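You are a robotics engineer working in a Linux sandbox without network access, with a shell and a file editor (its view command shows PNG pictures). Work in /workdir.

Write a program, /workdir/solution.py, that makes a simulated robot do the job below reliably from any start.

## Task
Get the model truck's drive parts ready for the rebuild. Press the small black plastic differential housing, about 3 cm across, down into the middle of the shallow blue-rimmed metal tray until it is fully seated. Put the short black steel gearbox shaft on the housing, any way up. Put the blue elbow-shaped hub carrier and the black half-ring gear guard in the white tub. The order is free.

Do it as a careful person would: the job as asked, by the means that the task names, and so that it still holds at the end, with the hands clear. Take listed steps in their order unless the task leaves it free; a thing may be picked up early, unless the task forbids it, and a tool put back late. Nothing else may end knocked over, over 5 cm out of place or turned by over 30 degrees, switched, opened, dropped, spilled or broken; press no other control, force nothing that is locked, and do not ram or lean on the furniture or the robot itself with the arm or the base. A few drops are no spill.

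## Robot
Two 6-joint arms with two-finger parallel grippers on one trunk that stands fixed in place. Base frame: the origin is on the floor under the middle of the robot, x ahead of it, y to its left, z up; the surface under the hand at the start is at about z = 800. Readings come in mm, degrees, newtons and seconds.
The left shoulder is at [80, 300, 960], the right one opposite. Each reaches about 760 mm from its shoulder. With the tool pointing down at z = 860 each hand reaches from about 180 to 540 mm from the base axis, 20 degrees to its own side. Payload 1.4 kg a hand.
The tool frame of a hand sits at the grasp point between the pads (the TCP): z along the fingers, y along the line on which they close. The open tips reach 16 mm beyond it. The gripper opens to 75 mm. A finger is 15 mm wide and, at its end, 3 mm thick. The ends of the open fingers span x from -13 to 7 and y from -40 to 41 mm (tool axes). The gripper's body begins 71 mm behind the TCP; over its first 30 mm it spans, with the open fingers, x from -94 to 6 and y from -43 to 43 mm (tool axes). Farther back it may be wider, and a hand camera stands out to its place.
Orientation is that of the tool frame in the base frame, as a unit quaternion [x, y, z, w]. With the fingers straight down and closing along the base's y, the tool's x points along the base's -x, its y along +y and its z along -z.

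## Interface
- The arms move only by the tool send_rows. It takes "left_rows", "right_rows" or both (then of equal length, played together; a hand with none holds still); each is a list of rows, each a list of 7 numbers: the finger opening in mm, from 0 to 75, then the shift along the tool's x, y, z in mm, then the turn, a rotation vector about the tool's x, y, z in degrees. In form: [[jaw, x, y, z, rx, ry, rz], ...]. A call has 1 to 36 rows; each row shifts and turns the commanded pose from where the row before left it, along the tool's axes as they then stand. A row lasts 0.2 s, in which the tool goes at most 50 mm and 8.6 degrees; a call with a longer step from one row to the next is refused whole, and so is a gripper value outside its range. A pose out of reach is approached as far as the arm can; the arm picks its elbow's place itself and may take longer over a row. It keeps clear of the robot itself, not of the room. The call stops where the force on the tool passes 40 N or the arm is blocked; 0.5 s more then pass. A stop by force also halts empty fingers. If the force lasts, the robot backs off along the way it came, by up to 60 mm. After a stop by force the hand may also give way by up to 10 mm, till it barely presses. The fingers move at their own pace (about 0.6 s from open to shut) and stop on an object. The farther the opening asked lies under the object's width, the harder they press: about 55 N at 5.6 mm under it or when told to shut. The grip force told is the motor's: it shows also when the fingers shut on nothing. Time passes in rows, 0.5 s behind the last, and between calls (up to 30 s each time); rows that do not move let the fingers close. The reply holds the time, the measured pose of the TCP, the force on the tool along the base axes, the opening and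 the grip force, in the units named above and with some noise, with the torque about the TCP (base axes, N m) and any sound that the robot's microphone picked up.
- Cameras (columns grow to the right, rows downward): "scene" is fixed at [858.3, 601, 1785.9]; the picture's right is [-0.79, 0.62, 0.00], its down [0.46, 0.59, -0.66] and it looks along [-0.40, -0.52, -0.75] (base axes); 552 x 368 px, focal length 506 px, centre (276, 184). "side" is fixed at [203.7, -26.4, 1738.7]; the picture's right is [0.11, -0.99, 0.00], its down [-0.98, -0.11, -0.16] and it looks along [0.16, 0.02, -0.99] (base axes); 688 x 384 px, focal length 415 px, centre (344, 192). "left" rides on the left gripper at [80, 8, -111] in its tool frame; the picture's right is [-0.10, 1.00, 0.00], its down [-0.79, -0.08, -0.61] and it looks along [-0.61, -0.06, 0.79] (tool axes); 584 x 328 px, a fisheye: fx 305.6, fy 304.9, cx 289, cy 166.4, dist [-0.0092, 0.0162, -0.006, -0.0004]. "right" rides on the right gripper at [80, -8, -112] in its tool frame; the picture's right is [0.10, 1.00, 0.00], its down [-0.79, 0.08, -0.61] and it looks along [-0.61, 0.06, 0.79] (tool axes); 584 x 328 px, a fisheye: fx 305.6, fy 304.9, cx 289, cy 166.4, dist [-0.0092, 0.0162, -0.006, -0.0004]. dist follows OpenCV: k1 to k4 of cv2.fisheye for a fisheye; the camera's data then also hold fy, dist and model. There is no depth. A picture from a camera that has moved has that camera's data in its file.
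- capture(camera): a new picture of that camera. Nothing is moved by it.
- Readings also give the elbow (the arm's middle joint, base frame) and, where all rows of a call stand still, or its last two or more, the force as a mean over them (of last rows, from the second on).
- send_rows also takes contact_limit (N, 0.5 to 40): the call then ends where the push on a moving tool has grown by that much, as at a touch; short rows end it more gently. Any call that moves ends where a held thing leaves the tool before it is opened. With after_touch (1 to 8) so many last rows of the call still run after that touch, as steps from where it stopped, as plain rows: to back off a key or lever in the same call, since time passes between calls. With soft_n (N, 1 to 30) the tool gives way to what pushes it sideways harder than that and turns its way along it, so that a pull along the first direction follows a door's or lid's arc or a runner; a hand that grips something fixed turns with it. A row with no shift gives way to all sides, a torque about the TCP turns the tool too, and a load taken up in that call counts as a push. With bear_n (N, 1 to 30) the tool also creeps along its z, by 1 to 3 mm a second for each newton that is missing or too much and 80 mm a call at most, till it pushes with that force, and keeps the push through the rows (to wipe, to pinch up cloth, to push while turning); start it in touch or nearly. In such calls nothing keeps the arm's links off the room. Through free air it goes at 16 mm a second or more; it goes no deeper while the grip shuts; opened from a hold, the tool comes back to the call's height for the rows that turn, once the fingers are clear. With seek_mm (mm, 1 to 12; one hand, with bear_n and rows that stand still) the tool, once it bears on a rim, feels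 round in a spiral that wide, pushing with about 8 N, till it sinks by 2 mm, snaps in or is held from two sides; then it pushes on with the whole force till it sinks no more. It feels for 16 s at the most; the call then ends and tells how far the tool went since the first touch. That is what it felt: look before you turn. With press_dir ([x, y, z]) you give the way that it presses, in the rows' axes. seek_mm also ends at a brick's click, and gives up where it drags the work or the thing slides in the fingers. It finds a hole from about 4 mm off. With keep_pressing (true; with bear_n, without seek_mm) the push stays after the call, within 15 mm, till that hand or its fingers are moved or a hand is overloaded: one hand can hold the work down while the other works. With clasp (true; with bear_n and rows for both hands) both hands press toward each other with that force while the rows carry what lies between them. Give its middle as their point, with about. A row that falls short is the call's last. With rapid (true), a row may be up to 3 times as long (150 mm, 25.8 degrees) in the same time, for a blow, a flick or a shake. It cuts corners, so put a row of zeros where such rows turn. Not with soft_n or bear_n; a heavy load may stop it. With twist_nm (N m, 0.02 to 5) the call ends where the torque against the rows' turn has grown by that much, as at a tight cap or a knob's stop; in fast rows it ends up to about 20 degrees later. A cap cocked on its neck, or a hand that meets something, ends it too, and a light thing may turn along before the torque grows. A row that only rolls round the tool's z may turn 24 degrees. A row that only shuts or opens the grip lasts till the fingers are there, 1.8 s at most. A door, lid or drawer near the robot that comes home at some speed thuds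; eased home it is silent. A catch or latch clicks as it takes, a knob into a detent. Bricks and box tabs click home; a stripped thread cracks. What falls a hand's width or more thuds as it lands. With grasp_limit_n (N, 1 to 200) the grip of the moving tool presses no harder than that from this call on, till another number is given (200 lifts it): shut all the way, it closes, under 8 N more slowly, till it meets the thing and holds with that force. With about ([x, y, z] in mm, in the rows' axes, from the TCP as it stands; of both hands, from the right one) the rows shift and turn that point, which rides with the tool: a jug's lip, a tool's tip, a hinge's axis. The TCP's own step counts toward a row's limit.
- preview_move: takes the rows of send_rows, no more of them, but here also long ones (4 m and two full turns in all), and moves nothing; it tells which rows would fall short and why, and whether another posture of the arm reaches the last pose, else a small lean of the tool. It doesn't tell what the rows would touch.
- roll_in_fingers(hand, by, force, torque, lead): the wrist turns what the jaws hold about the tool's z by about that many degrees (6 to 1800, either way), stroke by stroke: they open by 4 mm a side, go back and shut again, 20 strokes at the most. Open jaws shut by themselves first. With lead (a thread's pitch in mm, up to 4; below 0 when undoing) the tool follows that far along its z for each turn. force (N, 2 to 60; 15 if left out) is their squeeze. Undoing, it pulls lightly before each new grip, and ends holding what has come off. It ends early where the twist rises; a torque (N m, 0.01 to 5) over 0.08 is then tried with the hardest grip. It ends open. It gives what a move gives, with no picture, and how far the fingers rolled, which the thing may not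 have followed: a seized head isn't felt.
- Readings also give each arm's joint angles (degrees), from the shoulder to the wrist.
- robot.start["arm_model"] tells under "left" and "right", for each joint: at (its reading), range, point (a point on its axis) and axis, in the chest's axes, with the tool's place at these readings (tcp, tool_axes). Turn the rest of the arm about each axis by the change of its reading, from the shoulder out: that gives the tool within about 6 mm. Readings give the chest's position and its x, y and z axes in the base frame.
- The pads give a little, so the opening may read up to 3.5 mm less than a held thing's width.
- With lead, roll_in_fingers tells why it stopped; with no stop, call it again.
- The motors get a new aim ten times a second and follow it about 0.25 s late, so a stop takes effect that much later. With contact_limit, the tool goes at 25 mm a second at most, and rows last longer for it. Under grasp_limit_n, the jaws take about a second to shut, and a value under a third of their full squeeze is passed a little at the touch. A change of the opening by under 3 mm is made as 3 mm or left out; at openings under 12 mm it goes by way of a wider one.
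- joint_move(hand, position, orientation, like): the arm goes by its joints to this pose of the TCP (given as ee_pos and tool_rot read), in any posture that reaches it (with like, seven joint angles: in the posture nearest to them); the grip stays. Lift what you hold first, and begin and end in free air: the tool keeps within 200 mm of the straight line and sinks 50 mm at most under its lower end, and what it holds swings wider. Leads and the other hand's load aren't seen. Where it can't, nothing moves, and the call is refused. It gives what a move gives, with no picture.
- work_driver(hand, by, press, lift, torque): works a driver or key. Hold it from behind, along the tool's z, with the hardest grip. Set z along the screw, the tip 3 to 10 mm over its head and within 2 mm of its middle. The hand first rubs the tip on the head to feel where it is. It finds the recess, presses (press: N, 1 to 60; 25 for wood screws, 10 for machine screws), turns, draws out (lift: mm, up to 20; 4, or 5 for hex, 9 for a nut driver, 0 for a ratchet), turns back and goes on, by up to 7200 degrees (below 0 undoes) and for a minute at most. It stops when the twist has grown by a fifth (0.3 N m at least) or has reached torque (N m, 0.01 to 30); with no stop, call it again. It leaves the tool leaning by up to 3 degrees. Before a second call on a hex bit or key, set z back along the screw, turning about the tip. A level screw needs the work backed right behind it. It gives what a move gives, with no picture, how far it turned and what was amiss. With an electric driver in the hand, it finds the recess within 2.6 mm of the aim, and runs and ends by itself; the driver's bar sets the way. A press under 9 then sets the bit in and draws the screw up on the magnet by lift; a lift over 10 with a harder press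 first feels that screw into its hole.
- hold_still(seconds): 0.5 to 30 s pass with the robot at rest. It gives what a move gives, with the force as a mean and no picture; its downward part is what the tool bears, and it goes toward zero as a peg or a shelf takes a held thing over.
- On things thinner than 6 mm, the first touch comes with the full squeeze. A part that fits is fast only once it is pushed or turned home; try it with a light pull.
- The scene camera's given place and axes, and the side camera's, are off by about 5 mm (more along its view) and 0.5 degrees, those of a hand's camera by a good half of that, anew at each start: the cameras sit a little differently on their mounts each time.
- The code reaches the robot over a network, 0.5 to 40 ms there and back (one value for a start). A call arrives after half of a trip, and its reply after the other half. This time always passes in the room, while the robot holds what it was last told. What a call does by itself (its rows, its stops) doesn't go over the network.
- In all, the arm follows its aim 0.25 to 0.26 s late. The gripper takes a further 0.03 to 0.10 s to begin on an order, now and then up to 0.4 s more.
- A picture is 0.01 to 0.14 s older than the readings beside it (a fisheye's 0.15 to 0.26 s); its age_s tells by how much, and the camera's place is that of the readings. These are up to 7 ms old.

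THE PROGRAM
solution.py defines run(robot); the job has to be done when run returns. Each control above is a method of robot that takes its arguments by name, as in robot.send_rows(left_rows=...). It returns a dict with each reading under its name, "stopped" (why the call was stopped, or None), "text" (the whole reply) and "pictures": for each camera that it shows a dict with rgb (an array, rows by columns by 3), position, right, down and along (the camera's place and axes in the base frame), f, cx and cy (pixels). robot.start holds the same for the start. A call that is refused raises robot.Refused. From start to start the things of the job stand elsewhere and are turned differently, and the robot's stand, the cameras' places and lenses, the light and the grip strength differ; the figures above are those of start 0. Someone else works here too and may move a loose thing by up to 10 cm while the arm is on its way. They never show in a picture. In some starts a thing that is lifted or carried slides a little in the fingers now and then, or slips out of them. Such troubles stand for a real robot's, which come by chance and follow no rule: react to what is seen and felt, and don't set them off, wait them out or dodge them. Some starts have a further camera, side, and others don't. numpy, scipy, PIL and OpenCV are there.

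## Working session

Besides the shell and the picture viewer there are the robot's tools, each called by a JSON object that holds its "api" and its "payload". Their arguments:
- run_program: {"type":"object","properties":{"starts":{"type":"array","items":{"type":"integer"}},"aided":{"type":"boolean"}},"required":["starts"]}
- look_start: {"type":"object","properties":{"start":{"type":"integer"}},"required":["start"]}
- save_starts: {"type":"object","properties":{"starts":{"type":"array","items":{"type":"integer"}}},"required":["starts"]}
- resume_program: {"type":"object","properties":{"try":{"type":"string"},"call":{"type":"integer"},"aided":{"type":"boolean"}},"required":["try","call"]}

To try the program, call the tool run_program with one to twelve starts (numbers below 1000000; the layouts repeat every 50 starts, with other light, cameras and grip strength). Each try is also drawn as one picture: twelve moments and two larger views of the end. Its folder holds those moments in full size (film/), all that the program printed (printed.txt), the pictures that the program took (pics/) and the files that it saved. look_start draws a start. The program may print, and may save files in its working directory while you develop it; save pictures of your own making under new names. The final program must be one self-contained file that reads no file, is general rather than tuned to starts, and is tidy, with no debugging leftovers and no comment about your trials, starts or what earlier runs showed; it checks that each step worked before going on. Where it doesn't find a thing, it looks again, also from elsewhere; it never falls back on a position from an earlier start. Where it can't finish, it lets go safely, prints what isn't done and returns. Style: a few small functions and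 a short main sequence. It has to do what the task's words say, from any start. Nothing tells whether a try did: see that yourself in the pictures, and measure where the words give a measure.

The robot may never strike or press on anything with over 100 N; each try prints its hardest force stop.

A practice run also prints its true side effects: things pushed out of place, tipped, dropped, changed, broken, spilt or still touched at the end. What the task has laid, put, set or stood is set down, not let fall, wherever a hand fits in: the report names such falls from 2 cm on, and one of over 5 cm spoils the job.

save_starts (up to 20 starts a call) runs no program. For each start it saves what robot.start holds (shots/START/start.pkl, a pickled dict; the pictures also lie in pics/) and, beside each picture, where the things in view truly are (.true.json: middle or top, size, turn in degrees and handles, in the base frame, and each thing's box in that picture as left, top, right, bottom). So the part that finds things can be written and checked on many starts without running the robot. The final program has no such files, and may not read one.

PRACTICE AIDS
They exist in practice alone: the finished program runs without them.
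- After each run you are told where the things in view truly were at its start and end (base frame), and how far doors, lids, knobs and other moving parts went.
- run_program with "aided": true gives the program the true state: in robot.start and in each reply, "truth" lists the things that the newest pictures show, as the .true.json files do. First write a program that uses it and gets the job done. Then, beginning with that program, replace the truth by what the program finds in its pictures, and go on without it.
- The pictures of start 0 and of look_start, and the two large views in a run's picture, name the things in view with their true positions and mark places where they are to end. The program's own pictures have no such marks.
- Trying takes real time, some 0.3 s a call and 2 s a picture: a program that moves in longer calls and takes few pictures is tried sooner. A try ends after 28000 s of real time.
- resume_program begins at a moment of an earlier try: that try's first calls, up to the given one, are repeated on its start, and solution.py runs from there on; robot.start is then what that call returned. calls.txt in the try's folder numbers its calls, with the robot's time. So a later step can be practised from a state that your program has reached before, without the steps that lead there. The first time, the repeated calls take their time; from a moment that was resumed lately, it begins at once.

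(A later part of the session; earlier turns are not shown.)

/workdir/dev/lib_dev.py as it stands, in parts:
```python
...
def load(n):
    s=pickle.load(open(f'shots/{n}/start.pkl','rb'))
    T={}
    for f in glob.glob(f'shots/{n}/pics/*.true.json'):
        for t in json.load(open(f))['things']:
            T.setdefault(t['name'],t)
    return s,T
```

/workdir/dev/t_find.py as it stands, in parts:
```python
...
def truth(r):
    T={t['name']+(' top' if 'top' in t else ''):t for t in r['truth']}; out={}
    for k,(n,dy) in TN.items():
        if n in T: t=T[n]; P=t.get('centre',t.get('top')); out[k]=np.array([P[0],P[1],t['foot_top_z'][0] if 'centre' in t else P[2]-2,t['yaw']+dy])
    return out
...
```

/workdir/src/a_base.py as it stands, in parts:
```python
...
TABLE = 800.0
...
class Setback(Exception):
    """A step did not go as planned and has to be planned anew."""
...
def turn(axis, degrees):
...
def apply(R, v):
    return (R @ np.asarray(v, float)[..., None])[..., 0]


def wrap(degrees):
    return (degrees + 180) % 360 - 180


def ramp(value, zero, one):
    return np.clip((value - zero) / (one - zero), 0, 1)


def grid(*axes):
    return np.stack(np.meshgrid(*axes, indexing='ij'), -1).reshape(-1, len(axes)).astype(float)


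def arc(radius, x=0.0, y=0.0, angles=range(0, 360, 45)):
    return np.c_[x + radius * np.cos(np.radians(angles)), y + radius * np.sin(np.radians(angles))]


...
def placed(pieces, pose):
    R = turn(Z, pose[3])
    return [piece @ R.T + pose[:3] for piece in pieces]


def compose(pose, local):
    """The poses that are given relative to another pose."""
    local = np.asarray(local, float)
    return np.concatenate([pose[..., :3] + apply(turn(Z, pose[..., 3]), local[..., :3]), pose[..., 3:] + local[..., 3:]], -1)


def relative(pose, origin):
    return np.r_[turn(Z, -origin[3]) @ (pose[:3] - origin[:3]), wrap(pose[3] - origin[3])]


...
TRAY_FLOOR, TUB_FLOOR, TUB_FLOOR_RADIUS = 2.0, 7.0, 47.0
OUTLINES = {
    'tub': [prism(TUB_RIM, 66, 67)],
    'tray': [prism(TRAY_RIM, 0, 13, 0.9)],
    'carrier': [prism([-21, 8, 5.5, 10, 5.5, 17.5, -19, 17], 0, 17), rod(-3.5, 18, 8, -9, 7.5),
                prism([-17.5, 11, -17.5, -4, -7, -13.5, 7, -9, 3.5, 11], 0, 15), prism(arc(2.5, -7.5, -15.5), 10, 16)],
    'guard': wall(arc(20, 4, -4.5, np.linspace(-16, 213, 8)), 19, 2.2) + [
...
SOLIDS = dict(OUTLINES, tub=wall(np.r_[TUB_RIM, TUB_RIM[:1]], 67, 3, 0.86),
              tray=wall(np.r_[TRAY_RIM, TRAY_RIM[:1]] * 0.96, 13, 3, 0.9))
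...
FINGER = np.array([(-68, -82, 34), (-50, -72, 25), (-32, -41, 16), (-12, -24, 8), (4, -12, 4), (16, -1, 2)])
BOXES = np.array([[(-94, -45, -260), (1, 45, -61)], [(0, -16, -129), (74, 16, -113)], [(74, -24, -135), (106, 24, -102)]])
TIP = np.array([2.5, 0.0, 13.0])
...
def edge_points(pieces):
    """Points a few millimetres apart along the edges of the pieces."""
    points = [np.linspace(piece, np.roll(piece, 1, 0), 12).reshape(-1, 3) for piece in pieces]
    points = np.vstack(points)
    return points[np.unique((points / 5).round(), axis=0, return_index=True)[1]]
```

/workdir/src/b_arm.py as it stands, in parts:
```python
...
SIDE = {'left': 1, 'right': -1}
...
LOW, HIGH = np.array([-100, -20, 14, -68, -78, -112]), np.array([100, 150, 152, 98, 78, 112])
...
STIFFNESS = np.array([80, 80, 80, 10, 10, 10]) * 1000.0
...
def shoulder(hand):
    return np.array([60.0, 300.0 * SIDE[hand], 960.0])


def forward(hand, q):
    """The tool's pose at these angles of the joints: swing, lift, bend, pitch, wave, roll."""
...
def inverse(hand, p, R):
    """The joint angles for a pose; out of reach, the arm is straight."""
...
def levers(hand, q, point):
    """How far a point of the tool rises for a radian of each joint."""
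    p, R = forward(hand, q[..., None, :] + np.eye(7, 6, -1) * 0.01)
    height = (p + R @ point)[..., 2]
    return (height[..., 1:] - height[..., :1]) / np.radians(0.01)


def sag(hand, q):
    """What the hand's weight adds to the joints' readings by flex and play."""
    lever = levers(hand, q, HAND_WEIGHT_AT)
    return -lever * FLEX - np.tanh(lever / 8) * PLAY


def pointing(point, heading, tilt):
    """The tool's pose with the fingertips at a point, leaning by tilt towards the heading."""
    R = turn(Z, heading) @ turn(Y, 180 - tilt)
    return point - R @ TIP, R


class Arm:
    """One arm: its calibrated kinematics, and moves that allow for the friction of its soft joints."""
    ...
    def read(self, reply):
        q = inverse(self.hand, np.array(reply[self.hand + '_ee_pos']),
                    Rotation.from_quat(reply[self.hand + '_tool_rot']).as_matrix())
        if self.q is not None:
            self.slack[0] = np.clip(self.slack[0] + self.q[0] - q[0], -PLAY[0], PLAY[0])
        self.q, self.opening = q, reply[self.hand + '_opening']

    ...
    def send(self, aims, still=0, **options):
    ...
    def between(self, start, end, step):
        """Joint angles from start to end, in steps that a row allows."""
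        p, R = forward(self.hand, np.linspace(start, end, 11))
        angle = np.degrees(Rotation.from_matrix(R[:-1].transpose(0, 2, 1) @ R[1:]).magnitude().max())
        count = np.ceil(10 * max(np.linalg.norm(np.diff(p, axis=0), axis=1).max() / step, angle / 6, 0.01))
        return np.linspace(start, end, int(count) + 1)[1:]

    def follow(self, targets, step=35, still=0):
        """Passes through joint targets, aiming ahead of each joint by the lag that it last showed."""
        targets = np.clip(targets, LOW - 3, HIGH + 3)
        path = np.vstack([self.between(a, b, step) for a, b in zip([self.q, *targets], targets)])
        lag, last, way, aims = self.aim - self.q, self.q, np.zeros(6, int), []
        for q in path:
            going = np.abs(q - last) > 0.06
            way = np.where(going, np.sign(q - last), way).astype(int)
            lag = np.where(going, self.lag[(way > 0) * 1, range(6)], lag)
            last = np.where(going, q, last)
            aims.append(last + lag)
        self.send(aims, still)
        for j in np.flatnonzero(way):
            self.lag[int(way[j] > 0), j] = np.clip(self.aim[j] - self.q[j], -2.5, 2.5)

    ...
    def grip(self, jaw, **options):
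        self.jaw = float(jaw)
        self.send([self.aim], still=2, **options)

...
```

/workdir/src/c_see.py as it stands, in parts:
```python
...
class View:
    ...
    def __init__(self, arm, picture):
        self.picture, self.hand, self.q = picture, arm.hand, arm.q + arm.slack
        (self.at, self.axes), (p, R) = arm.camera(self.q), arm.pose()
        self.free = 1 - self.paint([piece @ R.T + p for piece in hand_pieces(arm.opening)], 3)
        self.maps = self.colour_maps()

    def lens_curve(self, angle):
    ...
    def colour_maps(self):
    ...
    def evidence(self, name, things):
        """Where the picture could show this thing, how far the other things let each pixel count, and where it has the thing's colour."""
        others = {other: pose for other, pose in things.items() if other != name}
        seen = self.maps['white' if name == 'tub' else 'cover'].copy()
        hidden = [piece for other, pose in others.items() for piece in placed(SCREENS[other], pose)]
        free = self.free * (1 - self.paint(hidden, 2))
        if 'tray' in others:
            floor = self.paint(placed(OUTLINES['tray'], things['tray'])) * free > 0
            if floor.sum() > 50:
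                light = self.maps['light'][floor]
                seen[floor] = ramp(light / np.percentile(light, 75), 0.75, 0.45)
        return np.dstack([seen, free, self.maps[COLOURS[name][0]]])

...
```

```bash
cd /workdir; cat solution.py; cat dev/build.py dev/kin.py dev/t_find.py dev/lib_dev.py dev/data.py dev/mont.py
```

```text
import sys; sys.path.insert(0,'/workdir/dev')
from ex import *
def run(robot):
    robot = Logged(robot)
    try: main(robot)
    finally: robot.save()
def main(robot):
    A,B=Arm(robot,'left'),Arm(robot,'right')
    B.move([380,-170,985],tool(60,35),learn=False); A.jaw=30
    for yaw,t in ((-120,0),(-75,0),(-30,0),(15,0),(60,0)):
        A.move([430,10,860],tool(yaw,t),still=2,learn=False); robot.capture(camera='right'); robot.capture(camera='left')
    for j in (0,75):
        A.jaw=j; A.move([430,10,860],tool(-120,0),still=4,learn=False); robot.capture(camera='right'); robot.capture(camera='left')
import glob
open('/workdir/dev/core.py','w').write(''.join(open(f).read() for f in sorted(glob.glob('/workdir/src/*.py'))))
import numpy as np, pickle
from scipy.spatial.transform import Rotation as Rot
def rot(ax, deg): return Rot.from_euler(ax, deg, degrees=True).as_matrix()
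def pose(r, h): return np.array(r[h+'_ee_pos'], float), Rot.from_quat(r[h+'_tool_rot']).as_matrix()
def tool_R(yaw, tilt=0.0, lean=0.0):
    return rot('z', yaw) @ rot('y', -tilt) @ np.diag([-1., 1, -1]) @ rot('x', lean)
def fk(m, q, chest=np.array([0,0,960.])):
    R = np.eye(3); t = np.zeros(3)
    for a, p, q0, qq in zip(m['axis'], m['point'], m['at'], q):
        a = np.array(a); p = np.array(p)
        if not a.any(): continue
        Rj = Rot.from_rotvec(a/np.linalg.norm(a)*np.radians(qq-q0)).as_matrix()
        t = t + R @ (p - Rj @ p); R = R @ Rj
    A = Rot.from_matrix(np.array(m['tool_axes']).T).as_matrix()
    return R @ np.array(m['tcp']) + t + chest, R @ A
SIDE = {'left': 1, 'right': -1}
def ik(h, p, R):
    """joint readings (7) or None; also wrist distance"""
    s = SIDE[h]
    W = p - 166.5*R[:,2] - 44.0*R[:,0] - np.array([60, 300*s, 960.])
    az = np.arctan2(W[1], W[0])
    Rz = rot('z', np.degrees(az))
    L = Rz.T @ R
    z = L[:,2]
    out = np.arcsin(z[1]); pitch = np.arctan2(z[2], z[0])
    P = np.array([np.hypot(W[0], W[1]) - 20, W[2]]) - 73.8*np.array([np.cos(pitch), np.sin(pitch)])
    d = np.hypot(*P); a, b = 264.0, 252.3
    dd = min(d, a+b-1e-6)
    d1 = np.arctan2(P[1], P[0]) + np.arccos((a*a+dd*dd-b*b)/(2*a*dd))
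    bend = np.pi - np.arccos((a*a+b*b-dd*dd)/(2*a*b))
    x0 = np.array([np.sin(pitch), 0, -np.cos(pitch)]); y0 = np.cross(z, x0)
    roll = np.arctan2(L[:,0] @ y0, L[:,0] @ x0)
    D = np.degrees
    return np.array([-s*D(az), 90-D(d1), 0, D(bend)+13.76, D(d1-bend-pitch)-13.76, 90+s*D(out), -s*D(roll)]), d
class Logged:
    def __init__(s, robot):
        s.r = robot; s.start = robot.start; s.Refused = robot.Refused; s.log = [('start', {}, robot.start)]
    def __getattr__(s, n):
        f = getattr(s.r, n)
        def g(**k):
            r = f(**k); s.log.append((n, k, r)); return r
        return g
    def note(s, **k): s.log.append(('note', k, None))
    def save(s): pickle.dump(s.log, open('log.pkl', 'wb'))
class Arm:
    def __init__(s, robot, h):
        s.robot, s.h = robot, h
        s.r = robot.start
        s.p, s.R = pose(robot.start, h)
        s.jaw = 75
    @property
    def mp(s): return pose(s.r, s.h)[0]
    @property
    def mR(s): return pose(s.r, s.h)[1]
    def yaw(s, p, R):
        az = np.degrees(np.arctan2(p[1]-300*SIDE[s.h], p[0]-60))
        y = np.degrees(np.arctan2(-R[0,1], R[1,1]))
        return az + (y-az+180) % 360 - 180
    def sync(s): s.p, s.R = pose(s.r, s.h)
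    def go(s, p, R=None, jaw=None, step=30, still=0, say=True, **kw):
        if jaw is not None: s.jaw = jaw
        if R is None: R = s.R
        p = np.array(p, float)
        y0, y1 = s.yaw(s.p, s.R), s.yaw(p, R)
        A0, A1 = rot('z', -y0) @ s.R, rot('z', -y1) @ R
        rv = Rot.from_matrix(A0.T @ A1).as_rotvec()
        n = int(max(1, np.ceil(np.linalg.norm(p - s.p) / step), np.ceil(np.hypot(np.degrees(np.linalg.norm(rv)), y1-y0) / 7.5)))
        rows = []
        Rc = s.R
        for i in range(1, n+1):
            Rn = rot('z', y0+(y1-y0)*i/n) @ A0 @ Rot.from_rotvec(rv*i/n).as_matrix()
            rows.append([s.jaw, *(Rc.T @ (p - s.p) / n), *Rot.from_matrix(Rc.T @ Rn).as_rotvec(degrees=True)])
            Rc = Rn
        rows += [[s.jaw,0,0,0,0,0,0]]*still
        rows = [[float(x) for x in r] for r in rows]
        r = s.r = s.robot.send_rows(**{s.h + '_rows': rows}, **kw)
        s.p, s.R = p, R
        mp, mR = pose(r, s.h)
        if r['stopped']: s.sync()
        if say: print(s.h, 'cmd', p.round(1), 'err', (mp - p).round(1), 'dq', (np.array(r[s.h+'_joint angles'])-ik(s.h,p,R)[0]).round(1), r['stopped'], r[s.h+'_force'], r[s.h+'_opening'], [ (k,v) for k,v in r.items() if 'sound' in k or 'hear' in k])
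        return r
    def reach(s, p, R=None, n=2, **k):
        p = np.array(p, float)
        s.go(p, R, **k)
        for i in range(n-1):
            s.go(s.p + p - s.mp, **k)
import sys; sys.path.insert(0,'/workdir/dev')
import build, core, pickle, time
from core import *
np.set_printoptions(suppress=True,linewidth=220)
TN={'tub':('screw tub',0),'tray':('blue parts tray top',0),'carrier':('blue hub carrier',0),'guard':('gear guard',0),'housing':('differential housing',-45),'shaft':('gearbox shaft',-58)}
def truth(r):
    T={t['name']+(' top' if 'top' in t else ''):t for t in r['truth']}; out={}
    for k,(n,dy) in TN.items():
        if n in T: t=T[n]; P=t.get('centre',t.get('top')); out[k]=np.array([P[0],P[1],t['foot_top_z'][0] if 'centre' in t else P[2]-2,t['yaw']+dy])
    return out
class R: pass
def replay(run):
    L=pickle.load(open(run+'/log.pkl','rb')); r=R(); r.start=L[0][2]; arms={h:Arm(r,h) for h in SIDE}; V=[]
    for n,k,rep in L:
        if n=='send_rows':
            for a in arms.values(): a.read(rep)
        if n=='capture' and k['camera'] in SIDE: h=k['camera']; V.append(View(arms[h],rep['pictures'][h]))
    return arms,V,truth(r.start)
def tr(k,*a):
    if k=='search': S.append([(round(s,2),p) for s,p in a[1]])
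core.TRACE=tr
def report(V,T):
    things={}; s=''
    for name in OUTLINES:
        S.clear(); p=search(V,name,things)
        other=[sc for sc,q in S[0] if np.hypot(*(q-T[name])[:2])>12]; flip=[sc for sc,q in S[0] if np.hypot(*(q-T[name])[:2])<=12 and abs(wrap(q[3]-T[name][3]))>30]
        if p is None: s+=f'{name[:4]} NONE {S[0][0][0]:.2f} {(S[0][0][1]-T[name]).round()}|'; continue
        things[name]=p; e=p-T[name]
        s+='%s %.2f/%s/%s %4.1f %4.1f %4.1f %3d|'%(name[:4],S[0][0][0],'%.2f'%min(flip) if flip and name!='tub' else '-','%.2f'%min(other) if other else '-',*e[:3],round(wrap(e[3])) if name!='tub' else 0)
    return s
S=[]
if __name__=='__main__':
  out={}
  for n in range(8):
    arms,V,T=replay(f'runs/018_start{n}')
    t0=time.time(); pts=calibrate(list(arms.values()),V); t1=time.time()
    print(n,report(V,T),round(t1-t0,1),round(time.time()-t1,1))
    for v in V: v.maps=None
    out[n]=arms,V,T,pts
    for a in arms.values(): a.robot=None
  pickle.dump(out,open('v/joint.pkl','wb'))
import pickle, json, glob, numpy as np
def load(n):
    s=pickle.load(open(f'shots/{n}/start.pkl','rb'))
    T={}
    for f in glob.glob(f'shots/{n}/pics/*.true.json'):
        for t in json.load(open(f))['things']:
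            T.setdefault(t['name'],t)
    return s,T
import sys; sys.path.insert(0,'/workdir/dev')
import pickle, time, numpy as np, cv2
from see import *
from motion import forward
import cal1
from PIL import Image
np.set_printoptions(suppress=True,linewidth=200)
def survey():
    D=pickle.load(open('/workdir/v/survey.pkl','rb')); out={}
    for (n,h),(V,x,M,T) in D.items():
        L=[]
        for c in V:
            A=np.c_[c['right'],c['down'],c['along']]; R=A@(turn('xyz',x[9:12])@M[1]).T; p=c['position']-R@(M[0]+x[12:15])
            v=View(c,c['position'],A,[pc@R.T+p for pc in hand_pieces(75)[:-2]]); v.tool=p,R; L.append(v)
        out[n,h]=L,T
    return out
def show(rows,z=1):
    W=max(sum(i.shape[1] for i in r) for r in rows); out=[]
    for r in rows:
        H=max(i.shape[0] for i in r); r=[np.pad(i if i.ndim==3 else np.dstack([i*255]*3),((0,H-i.shape[0]),(0,0),(0,0))) for i in r]
        r=np.hstack(r); out.append(np.pad(r,((0,0),(0,W-r.shape[1]),(0,0))))
    Image.fromarray(cv2.resize(np.vstack(out).clip(0,255).astype('u1'),None,fx=z,fy=z,interpolation=cv2.INTER_NEAREST if z>=1 else cv2.INTER_AREA)).save('/workdir/v/a.png')
import sys,pickle,numpy as np,cv2
from PIL import Image
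L=pickle.load(open(sys.argv[1]+'/log.pkl','rb'))
ims=[list(r['pictures'].values())[0]['rgb'] for n,k,r in L if n=='capture']
print(len(ims))
idx=eval(sys.argv[2]); x0,x1,y0,y1=eval(sys.argv[3]) if len(sys.argv)>3 else (0,584,0,328); z=float(sys.argv[4]) if len(sys.argv)>4 else 1; nc=int(sys.argv[5]) if len(sys.argv)>5 else 3
out=[]
for i in idx:
    im=cv2.resize((255*(ims[i][y0:y1,x0:x1]/255)**.65).astype('u1'),None,fx=z,fy=z,interpolation=cv2.INTER_CUBIC); cv2.putText(im,str(i),(2,14),0,.5,(255,0,0)); out.append(im)
while len(out)%nc: out.append(out[0]*0)
Image.fromarray(np.vstack([np.hstack(out[i:i+nc]) for i in range(0,len(out),nc)])).save('v/a.png')
```

View /workdir/start0/pics/000_scene.png

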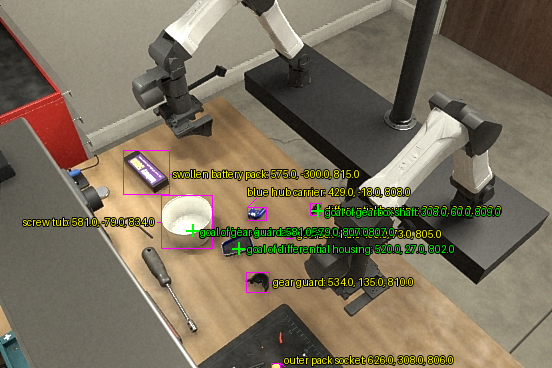

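```bash
cd /workdir; cat dev/survey_exp.py dev/t_cloud.py dev/ex.py; cat shots/0/pics/*scene*.true.json | head -c 4000; ls runs | tr '\n' ' '; sed -n 1,130p dev/motion.py | grep -n "def " 
```

```text
import sys; sys.path.insert(0,'/workdir/dev')
from ex import *
def run(robot):
    robot = Logged(robot)
    try: main(robot)
    finally: robot.save()
POSES=[(330,230,980,-30,0),(230,100,970,-50,-5),(300,-10,950,-15,5),(420,-40,950,10,20),(500,40,950,-40,20),(480,160,960,-90,10),(380,130,930,-130,5),(350,50,920,-75,25),(430,80,920,-25,35),(400,100,920,40,10),(450,150,940,0,10),(300,150,920,10,20)]
def main(robot):
    arms={h:Arm(robot,h) for h in SIDE}
    def park(A): A.move([290,390*SIDE[A.hand],950],tool(20*SIDE[A.hand],0),step=45,learn=False)
    park(arms['right'])
    for h,A in arms.items():
        s=SIDE[h]
        for x,y,z,yaw,t in POSES:
            A.move([x,y*s,z],tool(yaw*s,t),step=45,still=2,learn=False); robot.capture(camera=h)
        park(A)
    robot.capture(camera='scene')
from t_find import *
from data import show
from scipy.spatial import cKDTree
J=pickle.load(open('v/joint.pkl','rb')); ims=[]
for n,(arms,V,T,pts) in J.items():
    for v in V: v.maps=v.colour_maps()
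    G=grid(np.arange(900,100,-2),np.arange(500,-500,-2),[800]).reshape(400,500,3)
    shown=[(v,v.evidence('tray',{})) for v in V]
    im=np.dstack([255-120*mosaic(shown,G)[0]]*3).astype('u1')
    pts=pts[(pts[:,2]>812)&(pts[:,2]<1050)&(np.abs(pts[:,0]-500)<400)&(np.abs(pts[:,1])<500)]
    ok=mosaic(shown,pts[None])[0][0]>.7
    ok&=cKDTree(pts).query(pts,3)[0][:,2]<12
    for p,k in zip(pts,ok):
        c=(0,0,255) if p[2]<830 else (0,170,0) if p[2]<860 else (255,140,0) if p[2]<900 else (255,0,0)
        cv2.circle(im,(int((500-p[1])/2),int((900-p[0])/2)),2 if k else 0,c,-1)
    ims.append(im[:,30:470]); print(n,len(pts),ok.sum())
show([ims[:4],ims[4:]])
from kin import Logged
from motion import *
np.set_printoptions(suppress=True, linewidth=200)
KNOWN = None
def extra(r):
    return [l for l in r['text'].split('\n') if not l.startswith(('t:','left','right','chest'))]
class Truth:
    def __init__(s, robot): s.robot=robot; s.T={}; s.upd(robot.start)
    def upd(s, r):
        for t in r.get('truth', []):
            s.T[t['name'] + (' top' if 'top' in t else '')] = t
    def look(s, cam):
        r = s.robot.capture(camera=cam); s.upd(r); return r
    def show(s, tag, *names):
        print(tag, *[(n[-7:], s.T[n]['centre'], s.T[n]['yaw'], s.T[n]['tilt'], s.T[n]['foot_top_z']) for n in names])
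def cal9(A):
    # own joint conventions: az, lift, bend, pitch, out, roll
    A.offset = np.array([.1, -.19, .22, 5.83, -.38, -4.2]); A.shift = np.array([20.7, 3.2, -1.2])
def say(tag, A):
    print(tag, A.pose()[0].round(1), 'F', A.force, 'lag', (A.aim-A.q).round(1), 'open', A.opening, A.reply[A.hand+'_gripper_force'], extra(A.reply))
K=np.array([80,80,80,10,10,10.])
def jac(h,q):
    p1,R1=forward(h,q); J=[]
    for j in range(6):
        p2,R2=forward(h,q+np.eye(6)[j]*.01); J.append(np.r_[(p2-p1)/1000,Rotation.from_matrix(R2@R1.T).as_rotvec()]/np.radians(.01))
    return np.array(J)
def press_dq(A,F,lever):
    return np.degrees(jac(A.hand,A.q+A.offset)@np.r_[0,0,-F,np.cross(np.array(lever)/1000,[0,0,-F])]/K)
def plain(A,p,R,step=30,still=0,**o):
    return A.send(A.line(np.asarray(p,float),R,step),still,**o)
def fine(A,p,R,tol=1.0,tries=8,w=(1,1,1)):
    A.move(p,R)
    for i in range(tries):
        e=(p-A.pose()[0])
        if np.linalg.norm(e*w)<tol: break
        A.send([A.aim+0.7*(A.joints(p,R)-A.q)])
    return i,(-e).round(1)
{"time_s": 0.0, "things": [{"name": "differential housing", "centre": [308.0, 60.0, 806.0], "size": [27.0, 29.0, 13.0], "yaw": -121.0, "tilt": 0, "foot_top_z": [800.0, 813.0], "box": [310, 203, 321, 215]}, {"name": "blue parts tray", "top": [520.0, 27.0, 802.0], "size": [44.0, 28.0], "yaw": -20.0}, {"name": "gearbox shaft", "centre": [403.0, 73.0, 805.0], "size": [20.0, 30.0, 10.0], "yaw": 139.0, "tilt": 0, "foot_top_z": [800.0, 810.0], "box": [285, 227, 293, 238]}, {"name": "blue hub carrier", "centre": [429.0, -18.0, 808.0], "size": [39.0, 33.0, 17.0], "yaw": -157.0, "tilt": 0, "foot_top_z": [800.0, 817.0], "box": [247, 207, 266, 220]}, {"name": "screw tub", "centre": [581.0, -79.0, 834.0], "size": [114.0, 114.0, 67.0], "yaw": 176.0, "tilt":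 0, "foot_top_z": [800.0, 867.0], "box": [161, 195, 212, 248]}, {"name": "gear guard", "centre": [534.0, 135.0, 810.0], "size": [51.0, 43.0, 19.0], "yaw": 102.0, "tilt": 0, "foot_top_z": [800.0, 819.0], "box": [246, 272, 269, 292]}, {"name": "8 mm socket screw", "centre": [565.0, 324.0, 804.0], "size": [11.0, 6.0, 5.0], "yaw": -90.0, "tilt": 9, "foot_top_z": [801.0, 808.0]}, {"name": "swollen battery pack", "centre": [575.0, -300.0, 815.0], "size": [139.0, 47.0, 30.0], "yaw": -85.0, "tilt": 0, "foot_top_z": [800.0, 830.0], "box": [123, 150, 169, 194]}, {"name": "wire offcut", "centre": [580.0, 265.0, 804.0], "size": [21.0, 16.0, 5.0], "yaw": -90.0, "tilt": 0, "foot_top_z": [801.0, 807.0]}, {"name": "wire offcut", "centre": [620.0, 246.0, 804.0], "size": [24.0, 9.0, 5.0], "yaw": -90.0, "tilt": 0, "foot_top_z": [802.0, 806.0]}, {"name": "outer pack socket", "centre": [626.0, 308.0, 806.0], "size": [15.0, 8.0, 17.0], "yaw": -16.0, "tilt": 90, "foot_top_z": [802.0, 810.0], "box": [271, 363, 280, 368]}, {"name": "black battery lead", "centre": [643.0, 386.0, 852.0], "corners": [[666.0, 467.0, 871.0], [666.0, 467.0, 871.0], [625.0, 316.0, 806.0], [625.0, 316.0, 806.0]], "top_z": 874.0}, {"name": "red battery lead", "centre": [649.0, 384.0, 853.0], "corners": [[671.0, 466.0, 872.0], [671.0, 466.0, 872.0], [632.0, 314.0, 806.0], [632.0, 314.0, 806.0]], "top_z": 875.0}, {"name": "wire offcut", "centre": [562.0, 511.0, 804.0], "size": [23.0, 13.0, 5.0], "yaw": -90.0, "tilt": 0, "foot_top_z": [801.0, 807.0]}, {"name": "slanted shim", "centre": [675.0, 360.0, 804.0], "size": [16.0, 24.0, 4.0], "yaw": -108.0, "tilt": 0, "foot_top_z": [802.0, 806.0]}, {"name": "wide wedge shim", "centre": [681.0, 343.0, 804.0], "size": [16.0, 11.0, 4.0], "yaw": -90.0, "tilt": 0, "foot_top_z": [802.0,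 806.0]}]}003_start0 004_start3 005_start9 006_start9 007_start9 008_start9 009_start9 010_start9 011_start9 012_start9 013_start9 014_start9 015_start9 016_start9 017_start9 018_start0 018_start1 018_start2 018_start3 018_start4 018_start5 018_start6 018_start7 019_start3 10:def turn(axes, degrees):
14:def tool(yaw, tilt):
18:def wrap(a):
22:def forward(hand, q):
33:def inverse(hand, p, R):
51:    def __init__(self, robot, hand):
58:    def read(self, reply):
65:    def resync(self):
69:    def pose(self, q=None):
73:    def joints(self, p, R):
76:    def reaches(self, p, R):
80:    def send(self, aims, still=0, **options):
95:    def line(self, p, R, step):
103:    def move(self, p, R=None, step=30, still=0, learn=True, **options):
119:    def settle(self, p, R, tolerance=0.7, tries=5, **options):
128:    def grip(self, jaw, **options):
```

```bash
cd /workdir; python - <<'E'
import re
s=open('src/b_arm.py').read()
s=s.replace('''def pointing(point, heading, tilt):
    """The tool's pose with the fingertips at a point, leaning by tilt towards the heading."""
    R = turn(Z, heading) @ turn(Y, 180 - tilt)
    return point - R @ TIP, R
''','''def pointing(stance):
    """The tool's pose for a stance: the fingertips' x, y and z, the heading, and the fingers' tilt towards it."""
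    R = turn(Z, stance[..., 3]) @ turn(Y, 180 - stance[..., 4])
    return stance[..., :3] - R @ TIP, R
''')
a=s.index('    def joints(self, p, R):'); b=s.index('    def send(self')
s=s[:a]+'''    def stance(self):
        p, R = self.pose()
        heading = np.degrees(np.arctan2(-R[0, 1], R[1, 1]))
        forwards, _, up = turn(Z, -heading) @ R[:, 2]
        return np.r_[p + R @ TIP, heading, np.degrees(np.arctan2(forwards, -up))]

    def joints(self, stance):
        p, R = pointing(stance)
        q = inverse(self.hand, p - self.shift, R)
        return q - sag(self.hand, q) - self.offset - self.slack

    def margin(self, stance):
        """Degrees left to the nearest joint limit."""
        p, R = pointing(stance)
        q = inverse(self.hand, p - self.shift, R) - self.offset
        return np.minimum(q - LOW, HIGH - q).min(-1)

    def raised(self, stance, height):
        """A stance above another, drawn in towards the shoulder so that it stays within reach."""
        inward = shoulder(self.hand)[:2] - stance[..., :2]
        shift = np.zeros_like(stance)
        shift[..., :2], shift[..., 2] = height ** 2 / 400 * inward / np.linalg.norm(inward, axis=-1, keepdims=True), height
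        return stance + shift

    def route(self, corners):
        """Stances along straight lines from here through the corners, turning the way that the wrist allows."""
        corners = np.vstack([self.stance(), corners])
        x, y = (corners[:, :2] - shoulder(self.hand)[:2]).T
        bearing = np.degrees(np.arctan2(y, x))
        corners[:, 3] = bearing + wrap(corners[:, 3] - bearing)
        return np.vstack([np.linspace(a, b, int(np.abs((b - a) / [24, 24, 24, 4.5, 4.5]).max()) + 2)[1:]
                          for a, b in zip(corners, corners[1:])])

'''+s[b:]
a=s.index('    def follow(self'); b=s.index('    def grip(self')
s=s[:a]+'''    def go(self, corners, step=40, still=0):
        """Passes through stances, aiming ahead of each joint by the lag that it last showed."""
        targets = np.clip(self.joints(self.route(corners)), LOW - 3, HIGH + 3)
        path = np.vstack([self.between(a, b, step) for a, b in zip([self.q, *targets], targets)])
        lag, last, way, aims = self.aim - self.q, self.q, np.zeros(6, int), []
        for q in path:
            going = np.abs(q - last) > 0.06
            way = np.where(going, np.sign(q - last), way).astype(int)
            lag = np.where(going, self.lag[(way > 0) * 1, range(6)], lag)
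            last = np.where(going, q, last)
            aims.append(last + lag)
        self.send(aims, still)
        for j in np.flatnonzero(way):
            self.lag[int(way[j] > 0), j] = np.clip(self.aim[j] - self.q[j], -2.5, 2.5)

    def settle(self, stance, tolerance):
        self.go(stance, step=8)
        for _ in range(8):
            if np.linalg.norm((self.stance() - stance)[:3]) < tolerance:
                break
            self.send([self.aim + np.clip(0.7 * (self.joints(stance) - self.q), -1, 1)])
        TRACE('settle', _, (self.stance() - stance).round(1))

    def press(self, force):
        """Pushes straight down with the fingertips, as near to the force as the joints' springs allow, and eases off."""
        rest, bend = self.aim, -np.degrees(levers(self.hand, self.q + self.offset, TIP) * force / STIFFNESS)
        aims = rest + np.linspace(0, 1, 16)[:, None] * bend
        p = forward(self.hand, aims)[0]
        allowed = ((np.linalg.norm(p - p[0], axis=1) < 75) & (np.abs(aims - rest).max(1) < 14)
                   & (aims > LOW - 3).all(1) & (aims < HIGH + 3).all(1))
        aims = aims[:max(np.cumprod(allowed).sum(), 1)]
        self.send(aims, still=3)
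        TRACE('pressed', self, force * (len(aims) - 1) / 15)
        self.send(aims[::-1])

'''+s[b:]
open('src/b_arm.py','w').write(s)

s=open('src/c_see.py').read()
s=s.replace('''        self.maps = self.colour_maps()
''','''        self.held = {arm.load.name: compose(arm.stance()[:4], arm.load.pose)} if arm.load else {}
        self.maps = self.colour_maps()
''')
s=s.replace("others = {other: pose for other, pose in things.items() if other != name}","others = {other: pose for other, pose in {**things, **self.held}.items() if other != name}")
open('src/c_see.py','w').write(s)
s=open('src/a_base.py').read()
s=s.replace("    return np.r_[turn(Z, -origin[3]) @ (pose[:3] - origin[:3]), wrap(pose[3] - origin[3])]","    return np.concatenate([apply(turn(Z, -origin[..., 3]), pose[..., :3] - origin[..., :3]),\n                           wrap(pose[..., 3:4] - origin[..., 3:4])], -1)")
open('src/a_base.py','w').write(s)
E
cat > src/d_plan.py <<'E'


# ---------------------------------------------------------------- planning

def grasps(*rows):
    """Rows of the fingertips' x, y, z and heading in the thing's frame and its width there, each also turned round."""
    return np.array([(x, y, z, heading + flip, width) for x, y, z, heading, width in rows for flip in (0, 180)], float)


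GRASPS = {'carrier': grasps((-3, 1, 8, 0, 31), (-7, 13, 8, 90, 24)),
          'guard': grasps(*[(*arc(20, 4, -4.5, [angle])[0], 13.5, angle + 90, 2) for angle in range(20, 200, 40)]),
          'housing': grasps((0, 1.5, 5, 0, 14.3)),
          'shaft': grasps((-8, 0, 5, 0, 8.8))}
BASES = {'carrier': 'tub', 'guard': 'tub', 'housing': 'tray', 'shaft': 'housing'}
SHAFT_SEAT = np.array([1.5, 0, 13, 180])
TILTS = np.array([0, 10, 20, 27, 34, 40, 45])
PLAY_TO_TAKE, PLAY_TO_LEAVE, HOVER = 16, 7, 70
Load = namedtuple('Load', 'name pose tilt width')


def clearance(stances, opening, points):
    """How far the hand stays from the points at each stance."""
    gaps = []
    for chunk in np.array_split(stances, len(stances) // 200 + 1):
        p, R = pointing(chunk)
        v = np.moveaxis((points - p[:, None]) @ R, -1, 0)
        back, thick = (np.interp(v[Z], FINGER[:, 0], column) for column in FINGER.T[1:])
        beyond = [[np.maximum(0.7 * (back - v[X]), v[X] - 6), 0.9 * (np.abs(v[Y]) - opening / 2 - thick), np.abs(v[Z] + 26) - 42]]
        beyond += [[np.maximum(low[i] - v[i], v[i] - high[i]) for i in range(3)] for low, high in BOXES]
        beyond = np.array(beyond, np.float32)
        gap = np.linalg.norm(np.maximum(beyond, 0), axis=1) + np.minimum(beyond.max(1), 0)
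        gaps.append(gap.min((0, 2), initial=50))
    return np.concatenate(gaps)


def distance(points, others):
    """The level distance from each point to the nearest of the others."""
    return cKDTree(others[:, :2]).query(points[..., :2])[0]


def stances_for(poses, grasp, tilts):
    tips = compose(np.reshape(poses, (-1, 4)), grasp[:4])
    return np.c_[np.repeat(tips, np.size(tilts), 0), np.tile(tilts, len(tips))]


def effort(scene, arm, name, poses, holds, tilts, play):
    """What it costs the arm to hold the thing at each pose, by each grasp, at each tilt; infinite where it can't."""
    points, costs = scene.obstacles(name), []
    points = points[distance(points, poses) < 60 + 2 * (points[:, 2] - TABLE)]
    for grasp in holds:
        stances = stances_for(poses, grasp, tilts)
        margin = np.minimum(arm.margin(stances), arm.margin(arm.raised(stances, HOVER)) + 3)
        gap = np.full(len(stances), -np.inf)
        gap[margin > 0] = clearance(stances[margin > 0], grasp[4] + play, points)
        cost = 6 * np.exp(-np.maximum(margin, 0) / 7) + 12 * np.exp(-np.maximum(gap, -5) / 4) + (stances[:, 4] / 35) ** 2
        costs.append(np.where(gap > -5, cost, np.inf).reshape(len(poses), -1))
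    return np.stack(costs, 1)


def tub_places(scene, name):
    """Poses in the tub, best on its floor and beside what is already there, and a cost for each."""
    outline = edge_points(OUTLINES[name]) * [1, 1, 0]
    poses = grid(range(-30, 31, 6), range(-30, 31, 6), [TUB_FLOOR], range(0, 360, 20))
    feet = poses[:, None, :3] + outline @ turn(Z, poses[:, 3]).transpose(0, 2, 1)
    inside = np.hypot(feet[..., 0], feet[..., 1]).max(1) < TUB_FLOOR_RADIUS - 2
    poses, feet = poses[inside], feet[inside]
    costs = 2 * ramp(np.hypot(*feet.mean(1)[:, :2].T), 25, 0)
    for other, pose in scene.stowed.items():
        on_top = distance(feet, edge_points(placed(OUTLINES[other], pose))).min(1) < 2
        poses[on_top, 2] += 12
        costs = 3.0 * on_top
    drops = ((2, 0), (8, 1), (15, 3), (28, 15), (40, 30))
    return np.vstack([poses + [0, 0, drop, 0] for drop, _ in drops]), np.concatenate([costs + cost for _, cost in drops])


def end_places(scene, name):
    """Poses in which the thing may end, relative to its base, and a cost for each."""
    if name == 'housing':
        return grid([0], [0], [TRAY_FLOOR], range(0, 360, 10)), 0
    return (SHAFT_SEAT[None], 0) if name == 'shaft' else tub_places(scene, name)


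def free_places(scene, name):
    """Poses on bare table, well away from other things, from which the thing can be taken anew."""
    spots = grid(range(280, 480, 20), range(-160, 161, 20), [scene.level + 1, ], [0])
    room = distance(spots, scene.obstacles(name))
    spots = spots[np.argsort(np.hypot(spots[:, 0] - 380, spots[:, 1]) / 8 - np.minimum(room, 70))[:4]]
    return (spots[:, None] + grid([0], [0], [0], range(0, 360, 15))).reshape(-1, 4)


def plan(scene, name):
    """The arm, grasp and tilt for the thing's next move, and its base and place: where it ends, or on the table on the way."""
    base, spots, options = BASES[name], free_places(scene, name), []
    ends, penalty = end_places(scene, name)

    def reach(arm, holds, tilts):
        return (effort(scene, arm, name, compose(scene.things[base], ends), holds, tilts, PLAY_TO_LEAVE) + np.reshape(penalty, (-1, 1, 1)),
                effort(scene, arm, name, spots, holds, tilts, PLAY_TO_TAKE))

    tables = {arm: reach(arm, GRASPS[name], TILTS) for arm in scene.arms}
    onward = np.min([(aside + home.min(0)).min((1, 2)) for home, aside in tables.values()], 0)
    for arm in [arm for arm in scene.arms if arm.load] or scene.arms:
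        if arm.load:
            holds, tilts, taking = np.r_[relative(np.zeros(4), arm.load.pose), arm.load.width][None], [arm.load.tilt], 0
            home, aside = reach(arm, holds, tilts)
        else:
            holds, tilts, (home, aside) = GRASPS[name], TILTS, tables[arm]
            taking = effort(scene, arm, name, scene.things[name][None], holds, tilts, PLAY_TO_TAKE)
        for target, places, costs in ((base, ends, home), (None, spots, aside + onward[:, None, None] + 3)):
            i, j, k = np.unravel_index((costs + taking).argmin(), costs.shape)
            options.append(((costs + taking).min(), arm, holds[j], tilts[k], target, places[i]))
    cost, *choice = min(options, key=lambda option: option[0])
    TRACE('plan', name, cost, *choice)
    if np.isinf(cost):
        raise Setback(f'the {name} cannot be brought to the {base}')
    return choice
E
sed -i 's/^from scipy.spatial.transform import Rotation/from scipy.spatial import cKDTree\nfrom scipy.spatial.transform import Rotation/' src/a_base.py
cat > dev/t_plan.py <<'E'
import sys; sys.path.insert(0,'/workdir/dev')
from t_find import *
from lib_dev import load
import json,glob
def tr(k,*a):
    if k=='plan': P.append(a)
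core.TRACE=tr; P=[]
class Sc:
    level=800
    def obstacles(s,name):
        th={**s.things,**{n:compose(s.things['tub'],p) for n,p in s.stowed.items()}}
        return np.vstack([edge_points(placed(SOLIDS[n],p)) for n,p in th.items() if n!=name])
order=sys.argv[2].split(',') if len(sys.argv)>2 else ('guard','carrier','housing','shaft')
for n in eval(sys.argv[1]):
    st,_=load(n); r=R(); r.start=st
    T=truth({'truth':[t for f in glob.glob(f'shots/{n}/pics/*.true.json') for t in json.load(open(f))['things']]})
    if len(T)<6: print(n,'missing',set(OUTLINES)-set(T)); continue
    sc=Sc(); sc.arms=[Arm(r,h) for h in SIDE]; sc.things=T; sc.stowed={}; s=f'{n:2d} '; t0=time.time()
    for name in order:
        s+='|'+name[:2]
        for i in range(3):
            try: arm,g,t,base,pl=plan(sc,name)
            except Setback: s+=' FAIL'; break
            s+=' %s%d c%.0f'%(arm.hand[0],t,P[-1][1])
            if base is None: T[name]=pl; continue
            if base=='tub':
                gap=clearance(stances_for(compose(T['tub'],pl),g,t),g[4]+7,sc.obstacles(name))[0]
                sc.stowed[name]=pl*[1,1,0,1]+[0,0,7,0]; del T[name]; s+=' z%d g%.0f w%d'%(pl[2]-7,gap,g[4])
            else: T[name]=compose(T[base],pl)
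            break
    print(s,'%.0fs'%(time.time()-t0),flush=True)
E
python dev/t_plan.py "range(4)"
```

```text
 0 |gu r45 c6 z2 g9 w2|ca r27 c6 z14 g9 w24|ho l27 c3|sh r20 c13 l27 c9 4s
 1 |gu l27 c6 r20 c1 z2 g17 w2|ca r34 c4 z8 g9 w31|ho l34 c5|sh l34 c11 7s
 2 |gu l27 c3 z2 g11 w2|ca r10 c4 z14 g11 w24|ho l27 c3|sh r20 c9 10s
 3 |gu r40 c6 z2 g9 w2|ca r40 c5 z2 g7 w24|ho l20 c2|sh r10 c12 l20 c8 4s
```

```bash
cd /workdir; (python dev/t_plan.py "range(4,22)" > v/p1.txt & python dev/t_plan.py "range(22,40)" > v/p2.txt; wait); cat v/p1.txt v/p2.txt
```

```text
 4 |gu r40 c4 z2 g12 w2|ca r10 c4 z8 g7 w24|ho l34 c4|sh l40 c10 7s
 5 |gu l27 c6 r27 c1 z2 g21 w2|ca r20 c5 z8 g6 w24|ho l20 c2|sh r10 c10 l10 c7 8s
 6 |gu l45 c6 z8 g10 w2|ca r34 c5 z8 g8 w31|ho l34 c3|sh r10 c13 l34 c10 5s
 7 |gu r40 c6 z8 g8 w2|ca r27 c5 z14 g11 w24|ho r27 c2|sh r27 c7 7s
 8 |gu r34 c2 z2 g18 w2|ca r20 c4 z8 g7 w24|ho l34 c3|sh r20 c14 l34 c10 9s
 9 |gu r27 c2 z2 g17 w2|ca r10 c4 z8 g8 w31|ho l40 c4|sh l40 c11 8s
10 |gu l20 c6 r27 c2 z2 g19 w2|ca r34 c6 z14 g10 w24|ho l20 c2|sh l34 c10 6s
11 |gu r34 c3 z2 g16 w2|ca r10 c3 z8 g9 w31|ho l34 c4|sh r10 c14 l40 c10 9s
12 |gu l27 c5 r20 c1 z2 g20 w2|ca r10 c5 z14 g10 w24|ho l27 c3|sh l27 c10 11s
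13 |gu l27 c5 r20 c1 z2 g17 w2|ca r34 c4 z8 g9 w31|ho r45 c9|sh r27 c18 r40 c13 9s
14 |gu r45 c6 z8 g12 w2|ca r10 c4 z14 g13 w24|ho r20 c3|sh r27 c9 9s
15 |gu l34 c3 z2 g17 w2|ca r10 c4 z14 g13 w24|ho l20 c2|sh r0 c11 l20 c8 10s
16 |gu l34 c2 z2 g17 w2|ca r27 c4 z8 g8 w31|ho l20 c2|sh l20 c8 8s
17 |gu r40 c4 z2 g11 w2|ca r10 c3 z8 g9 w24|ho l27 c3|sh l27 c9 7s
18 |gu l40 c8 r27 c2 z2 g13 w2|ca r27 c6 z8 g6 w24|ho r40 c5|sh r10 c14 l40 c11 7s
19 |gu l27 c6 r20 c1 z2 g19 w2|ca r20 c5 z14 g9 w31|ho l40 c6|sh r10 c15 l45 c12 9s
20 |gu r40 c4 z2 g13 w2|ca r10 c3 z8 g9 w31|ho r20 c2|sh r20 c8 10s
21 |gu l34 c3 z2 g14 w2|ca r10 c4 z14 g13 w24|ho l20 c2|sh r10 c12 l20 c9 10s
22 |gu l34 c3 z2 g12 w2|ca r10 c5 z14 g11 w31|ho l27 c3|sh l27 c11 8s
23 |gu r40 c4 z2 g13 w2|ca r0 c2 z2 g8 w31|ho l27 c2|sh r10 c12 l34 c9 10s
24 |gu l10 c4 r20 c1 z2 g19 w2|ca r27 c5 z14 g12 w31|ho l34 c3|sh l34 c10 8s
25 |gu l27 c6 r20 c2 z2 g13 w2|ca r27 c4 z2 g7 w31|ho l34 c4|sh l34 c10 7s
26 |gu r34 c3 z2 g18 w2|ca r27 c4 z8 g8 w24|ho l34 c3|sh l34 c9 7s
27 |gu l34 c7 r34 c2 z2 g17 w2|ca r27 c6 z14 g8 w24|ho r40 c8|sh r0 c15 r40 c11 5s
28 |gu FAIL|ca r20 c3 z2 g9 w24|ho l34 c4|sh r10 c14 l40 c10 4s
29 |gu l34 c3 z2 g13 w2|ca r0 c4 z8 g8 w31|ho l27 c2|sh r10 c12 l20 c8 10s
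30 |gu l45 c14 r45 c7 z8 g10 w2|ca r45 c11 z27 g11 w24|ho l45 c8|sh l45 c14 2s
31 |gu l40 c7 r20 c2 z2 g15 w2|ca r34 c4 z8 g9 w31|ho l27 c3|sh r40 c11 8s
32 |gu l34 c3 z2 g16 w2|ca r27 c5 z14 g14 w31|ho l20 c3|sh l20 c9 8s
33 |gu l34 c9 r40 c4 z2 g11 w2|ca r34 c9 z20 g7 w24|ho l34 c7|sh r20 c14 l40 c10 4s
34 |gu l27 c5 r20 c1 z2 g22 w2|ca r10 c5 z8 g8 w31|ho l27 c3|sh r27 c8 13s
35 |gu l40 c8 r34 c2 z2 g17 w2|ca r27 c6 z20 g11 w24|ho r40 c7|sh r45 c11 6s
36 |gu r34 c2 z2 g17 w2|ca r10 c3 z2 g7 w31|ho l27 c2|sh l20 c9 11s
37 |gu l40 c5 z2 g11 w2|ca r34 c4 z8 g9 w31|ho l40 c9|sh r10 c15 l40 c11 5s
38 |gu r34 c3 z2 g17 w2|ca r27 c3 z2 g7 w31|ho l34 c5|sh l40 c10 11s
39 |gu l10 c5 r20 c1 z2 g17 w2|ca r27 c5 z14 g14 w24|ho l27 c4|sh r20 c13 l34 c9 12s
```

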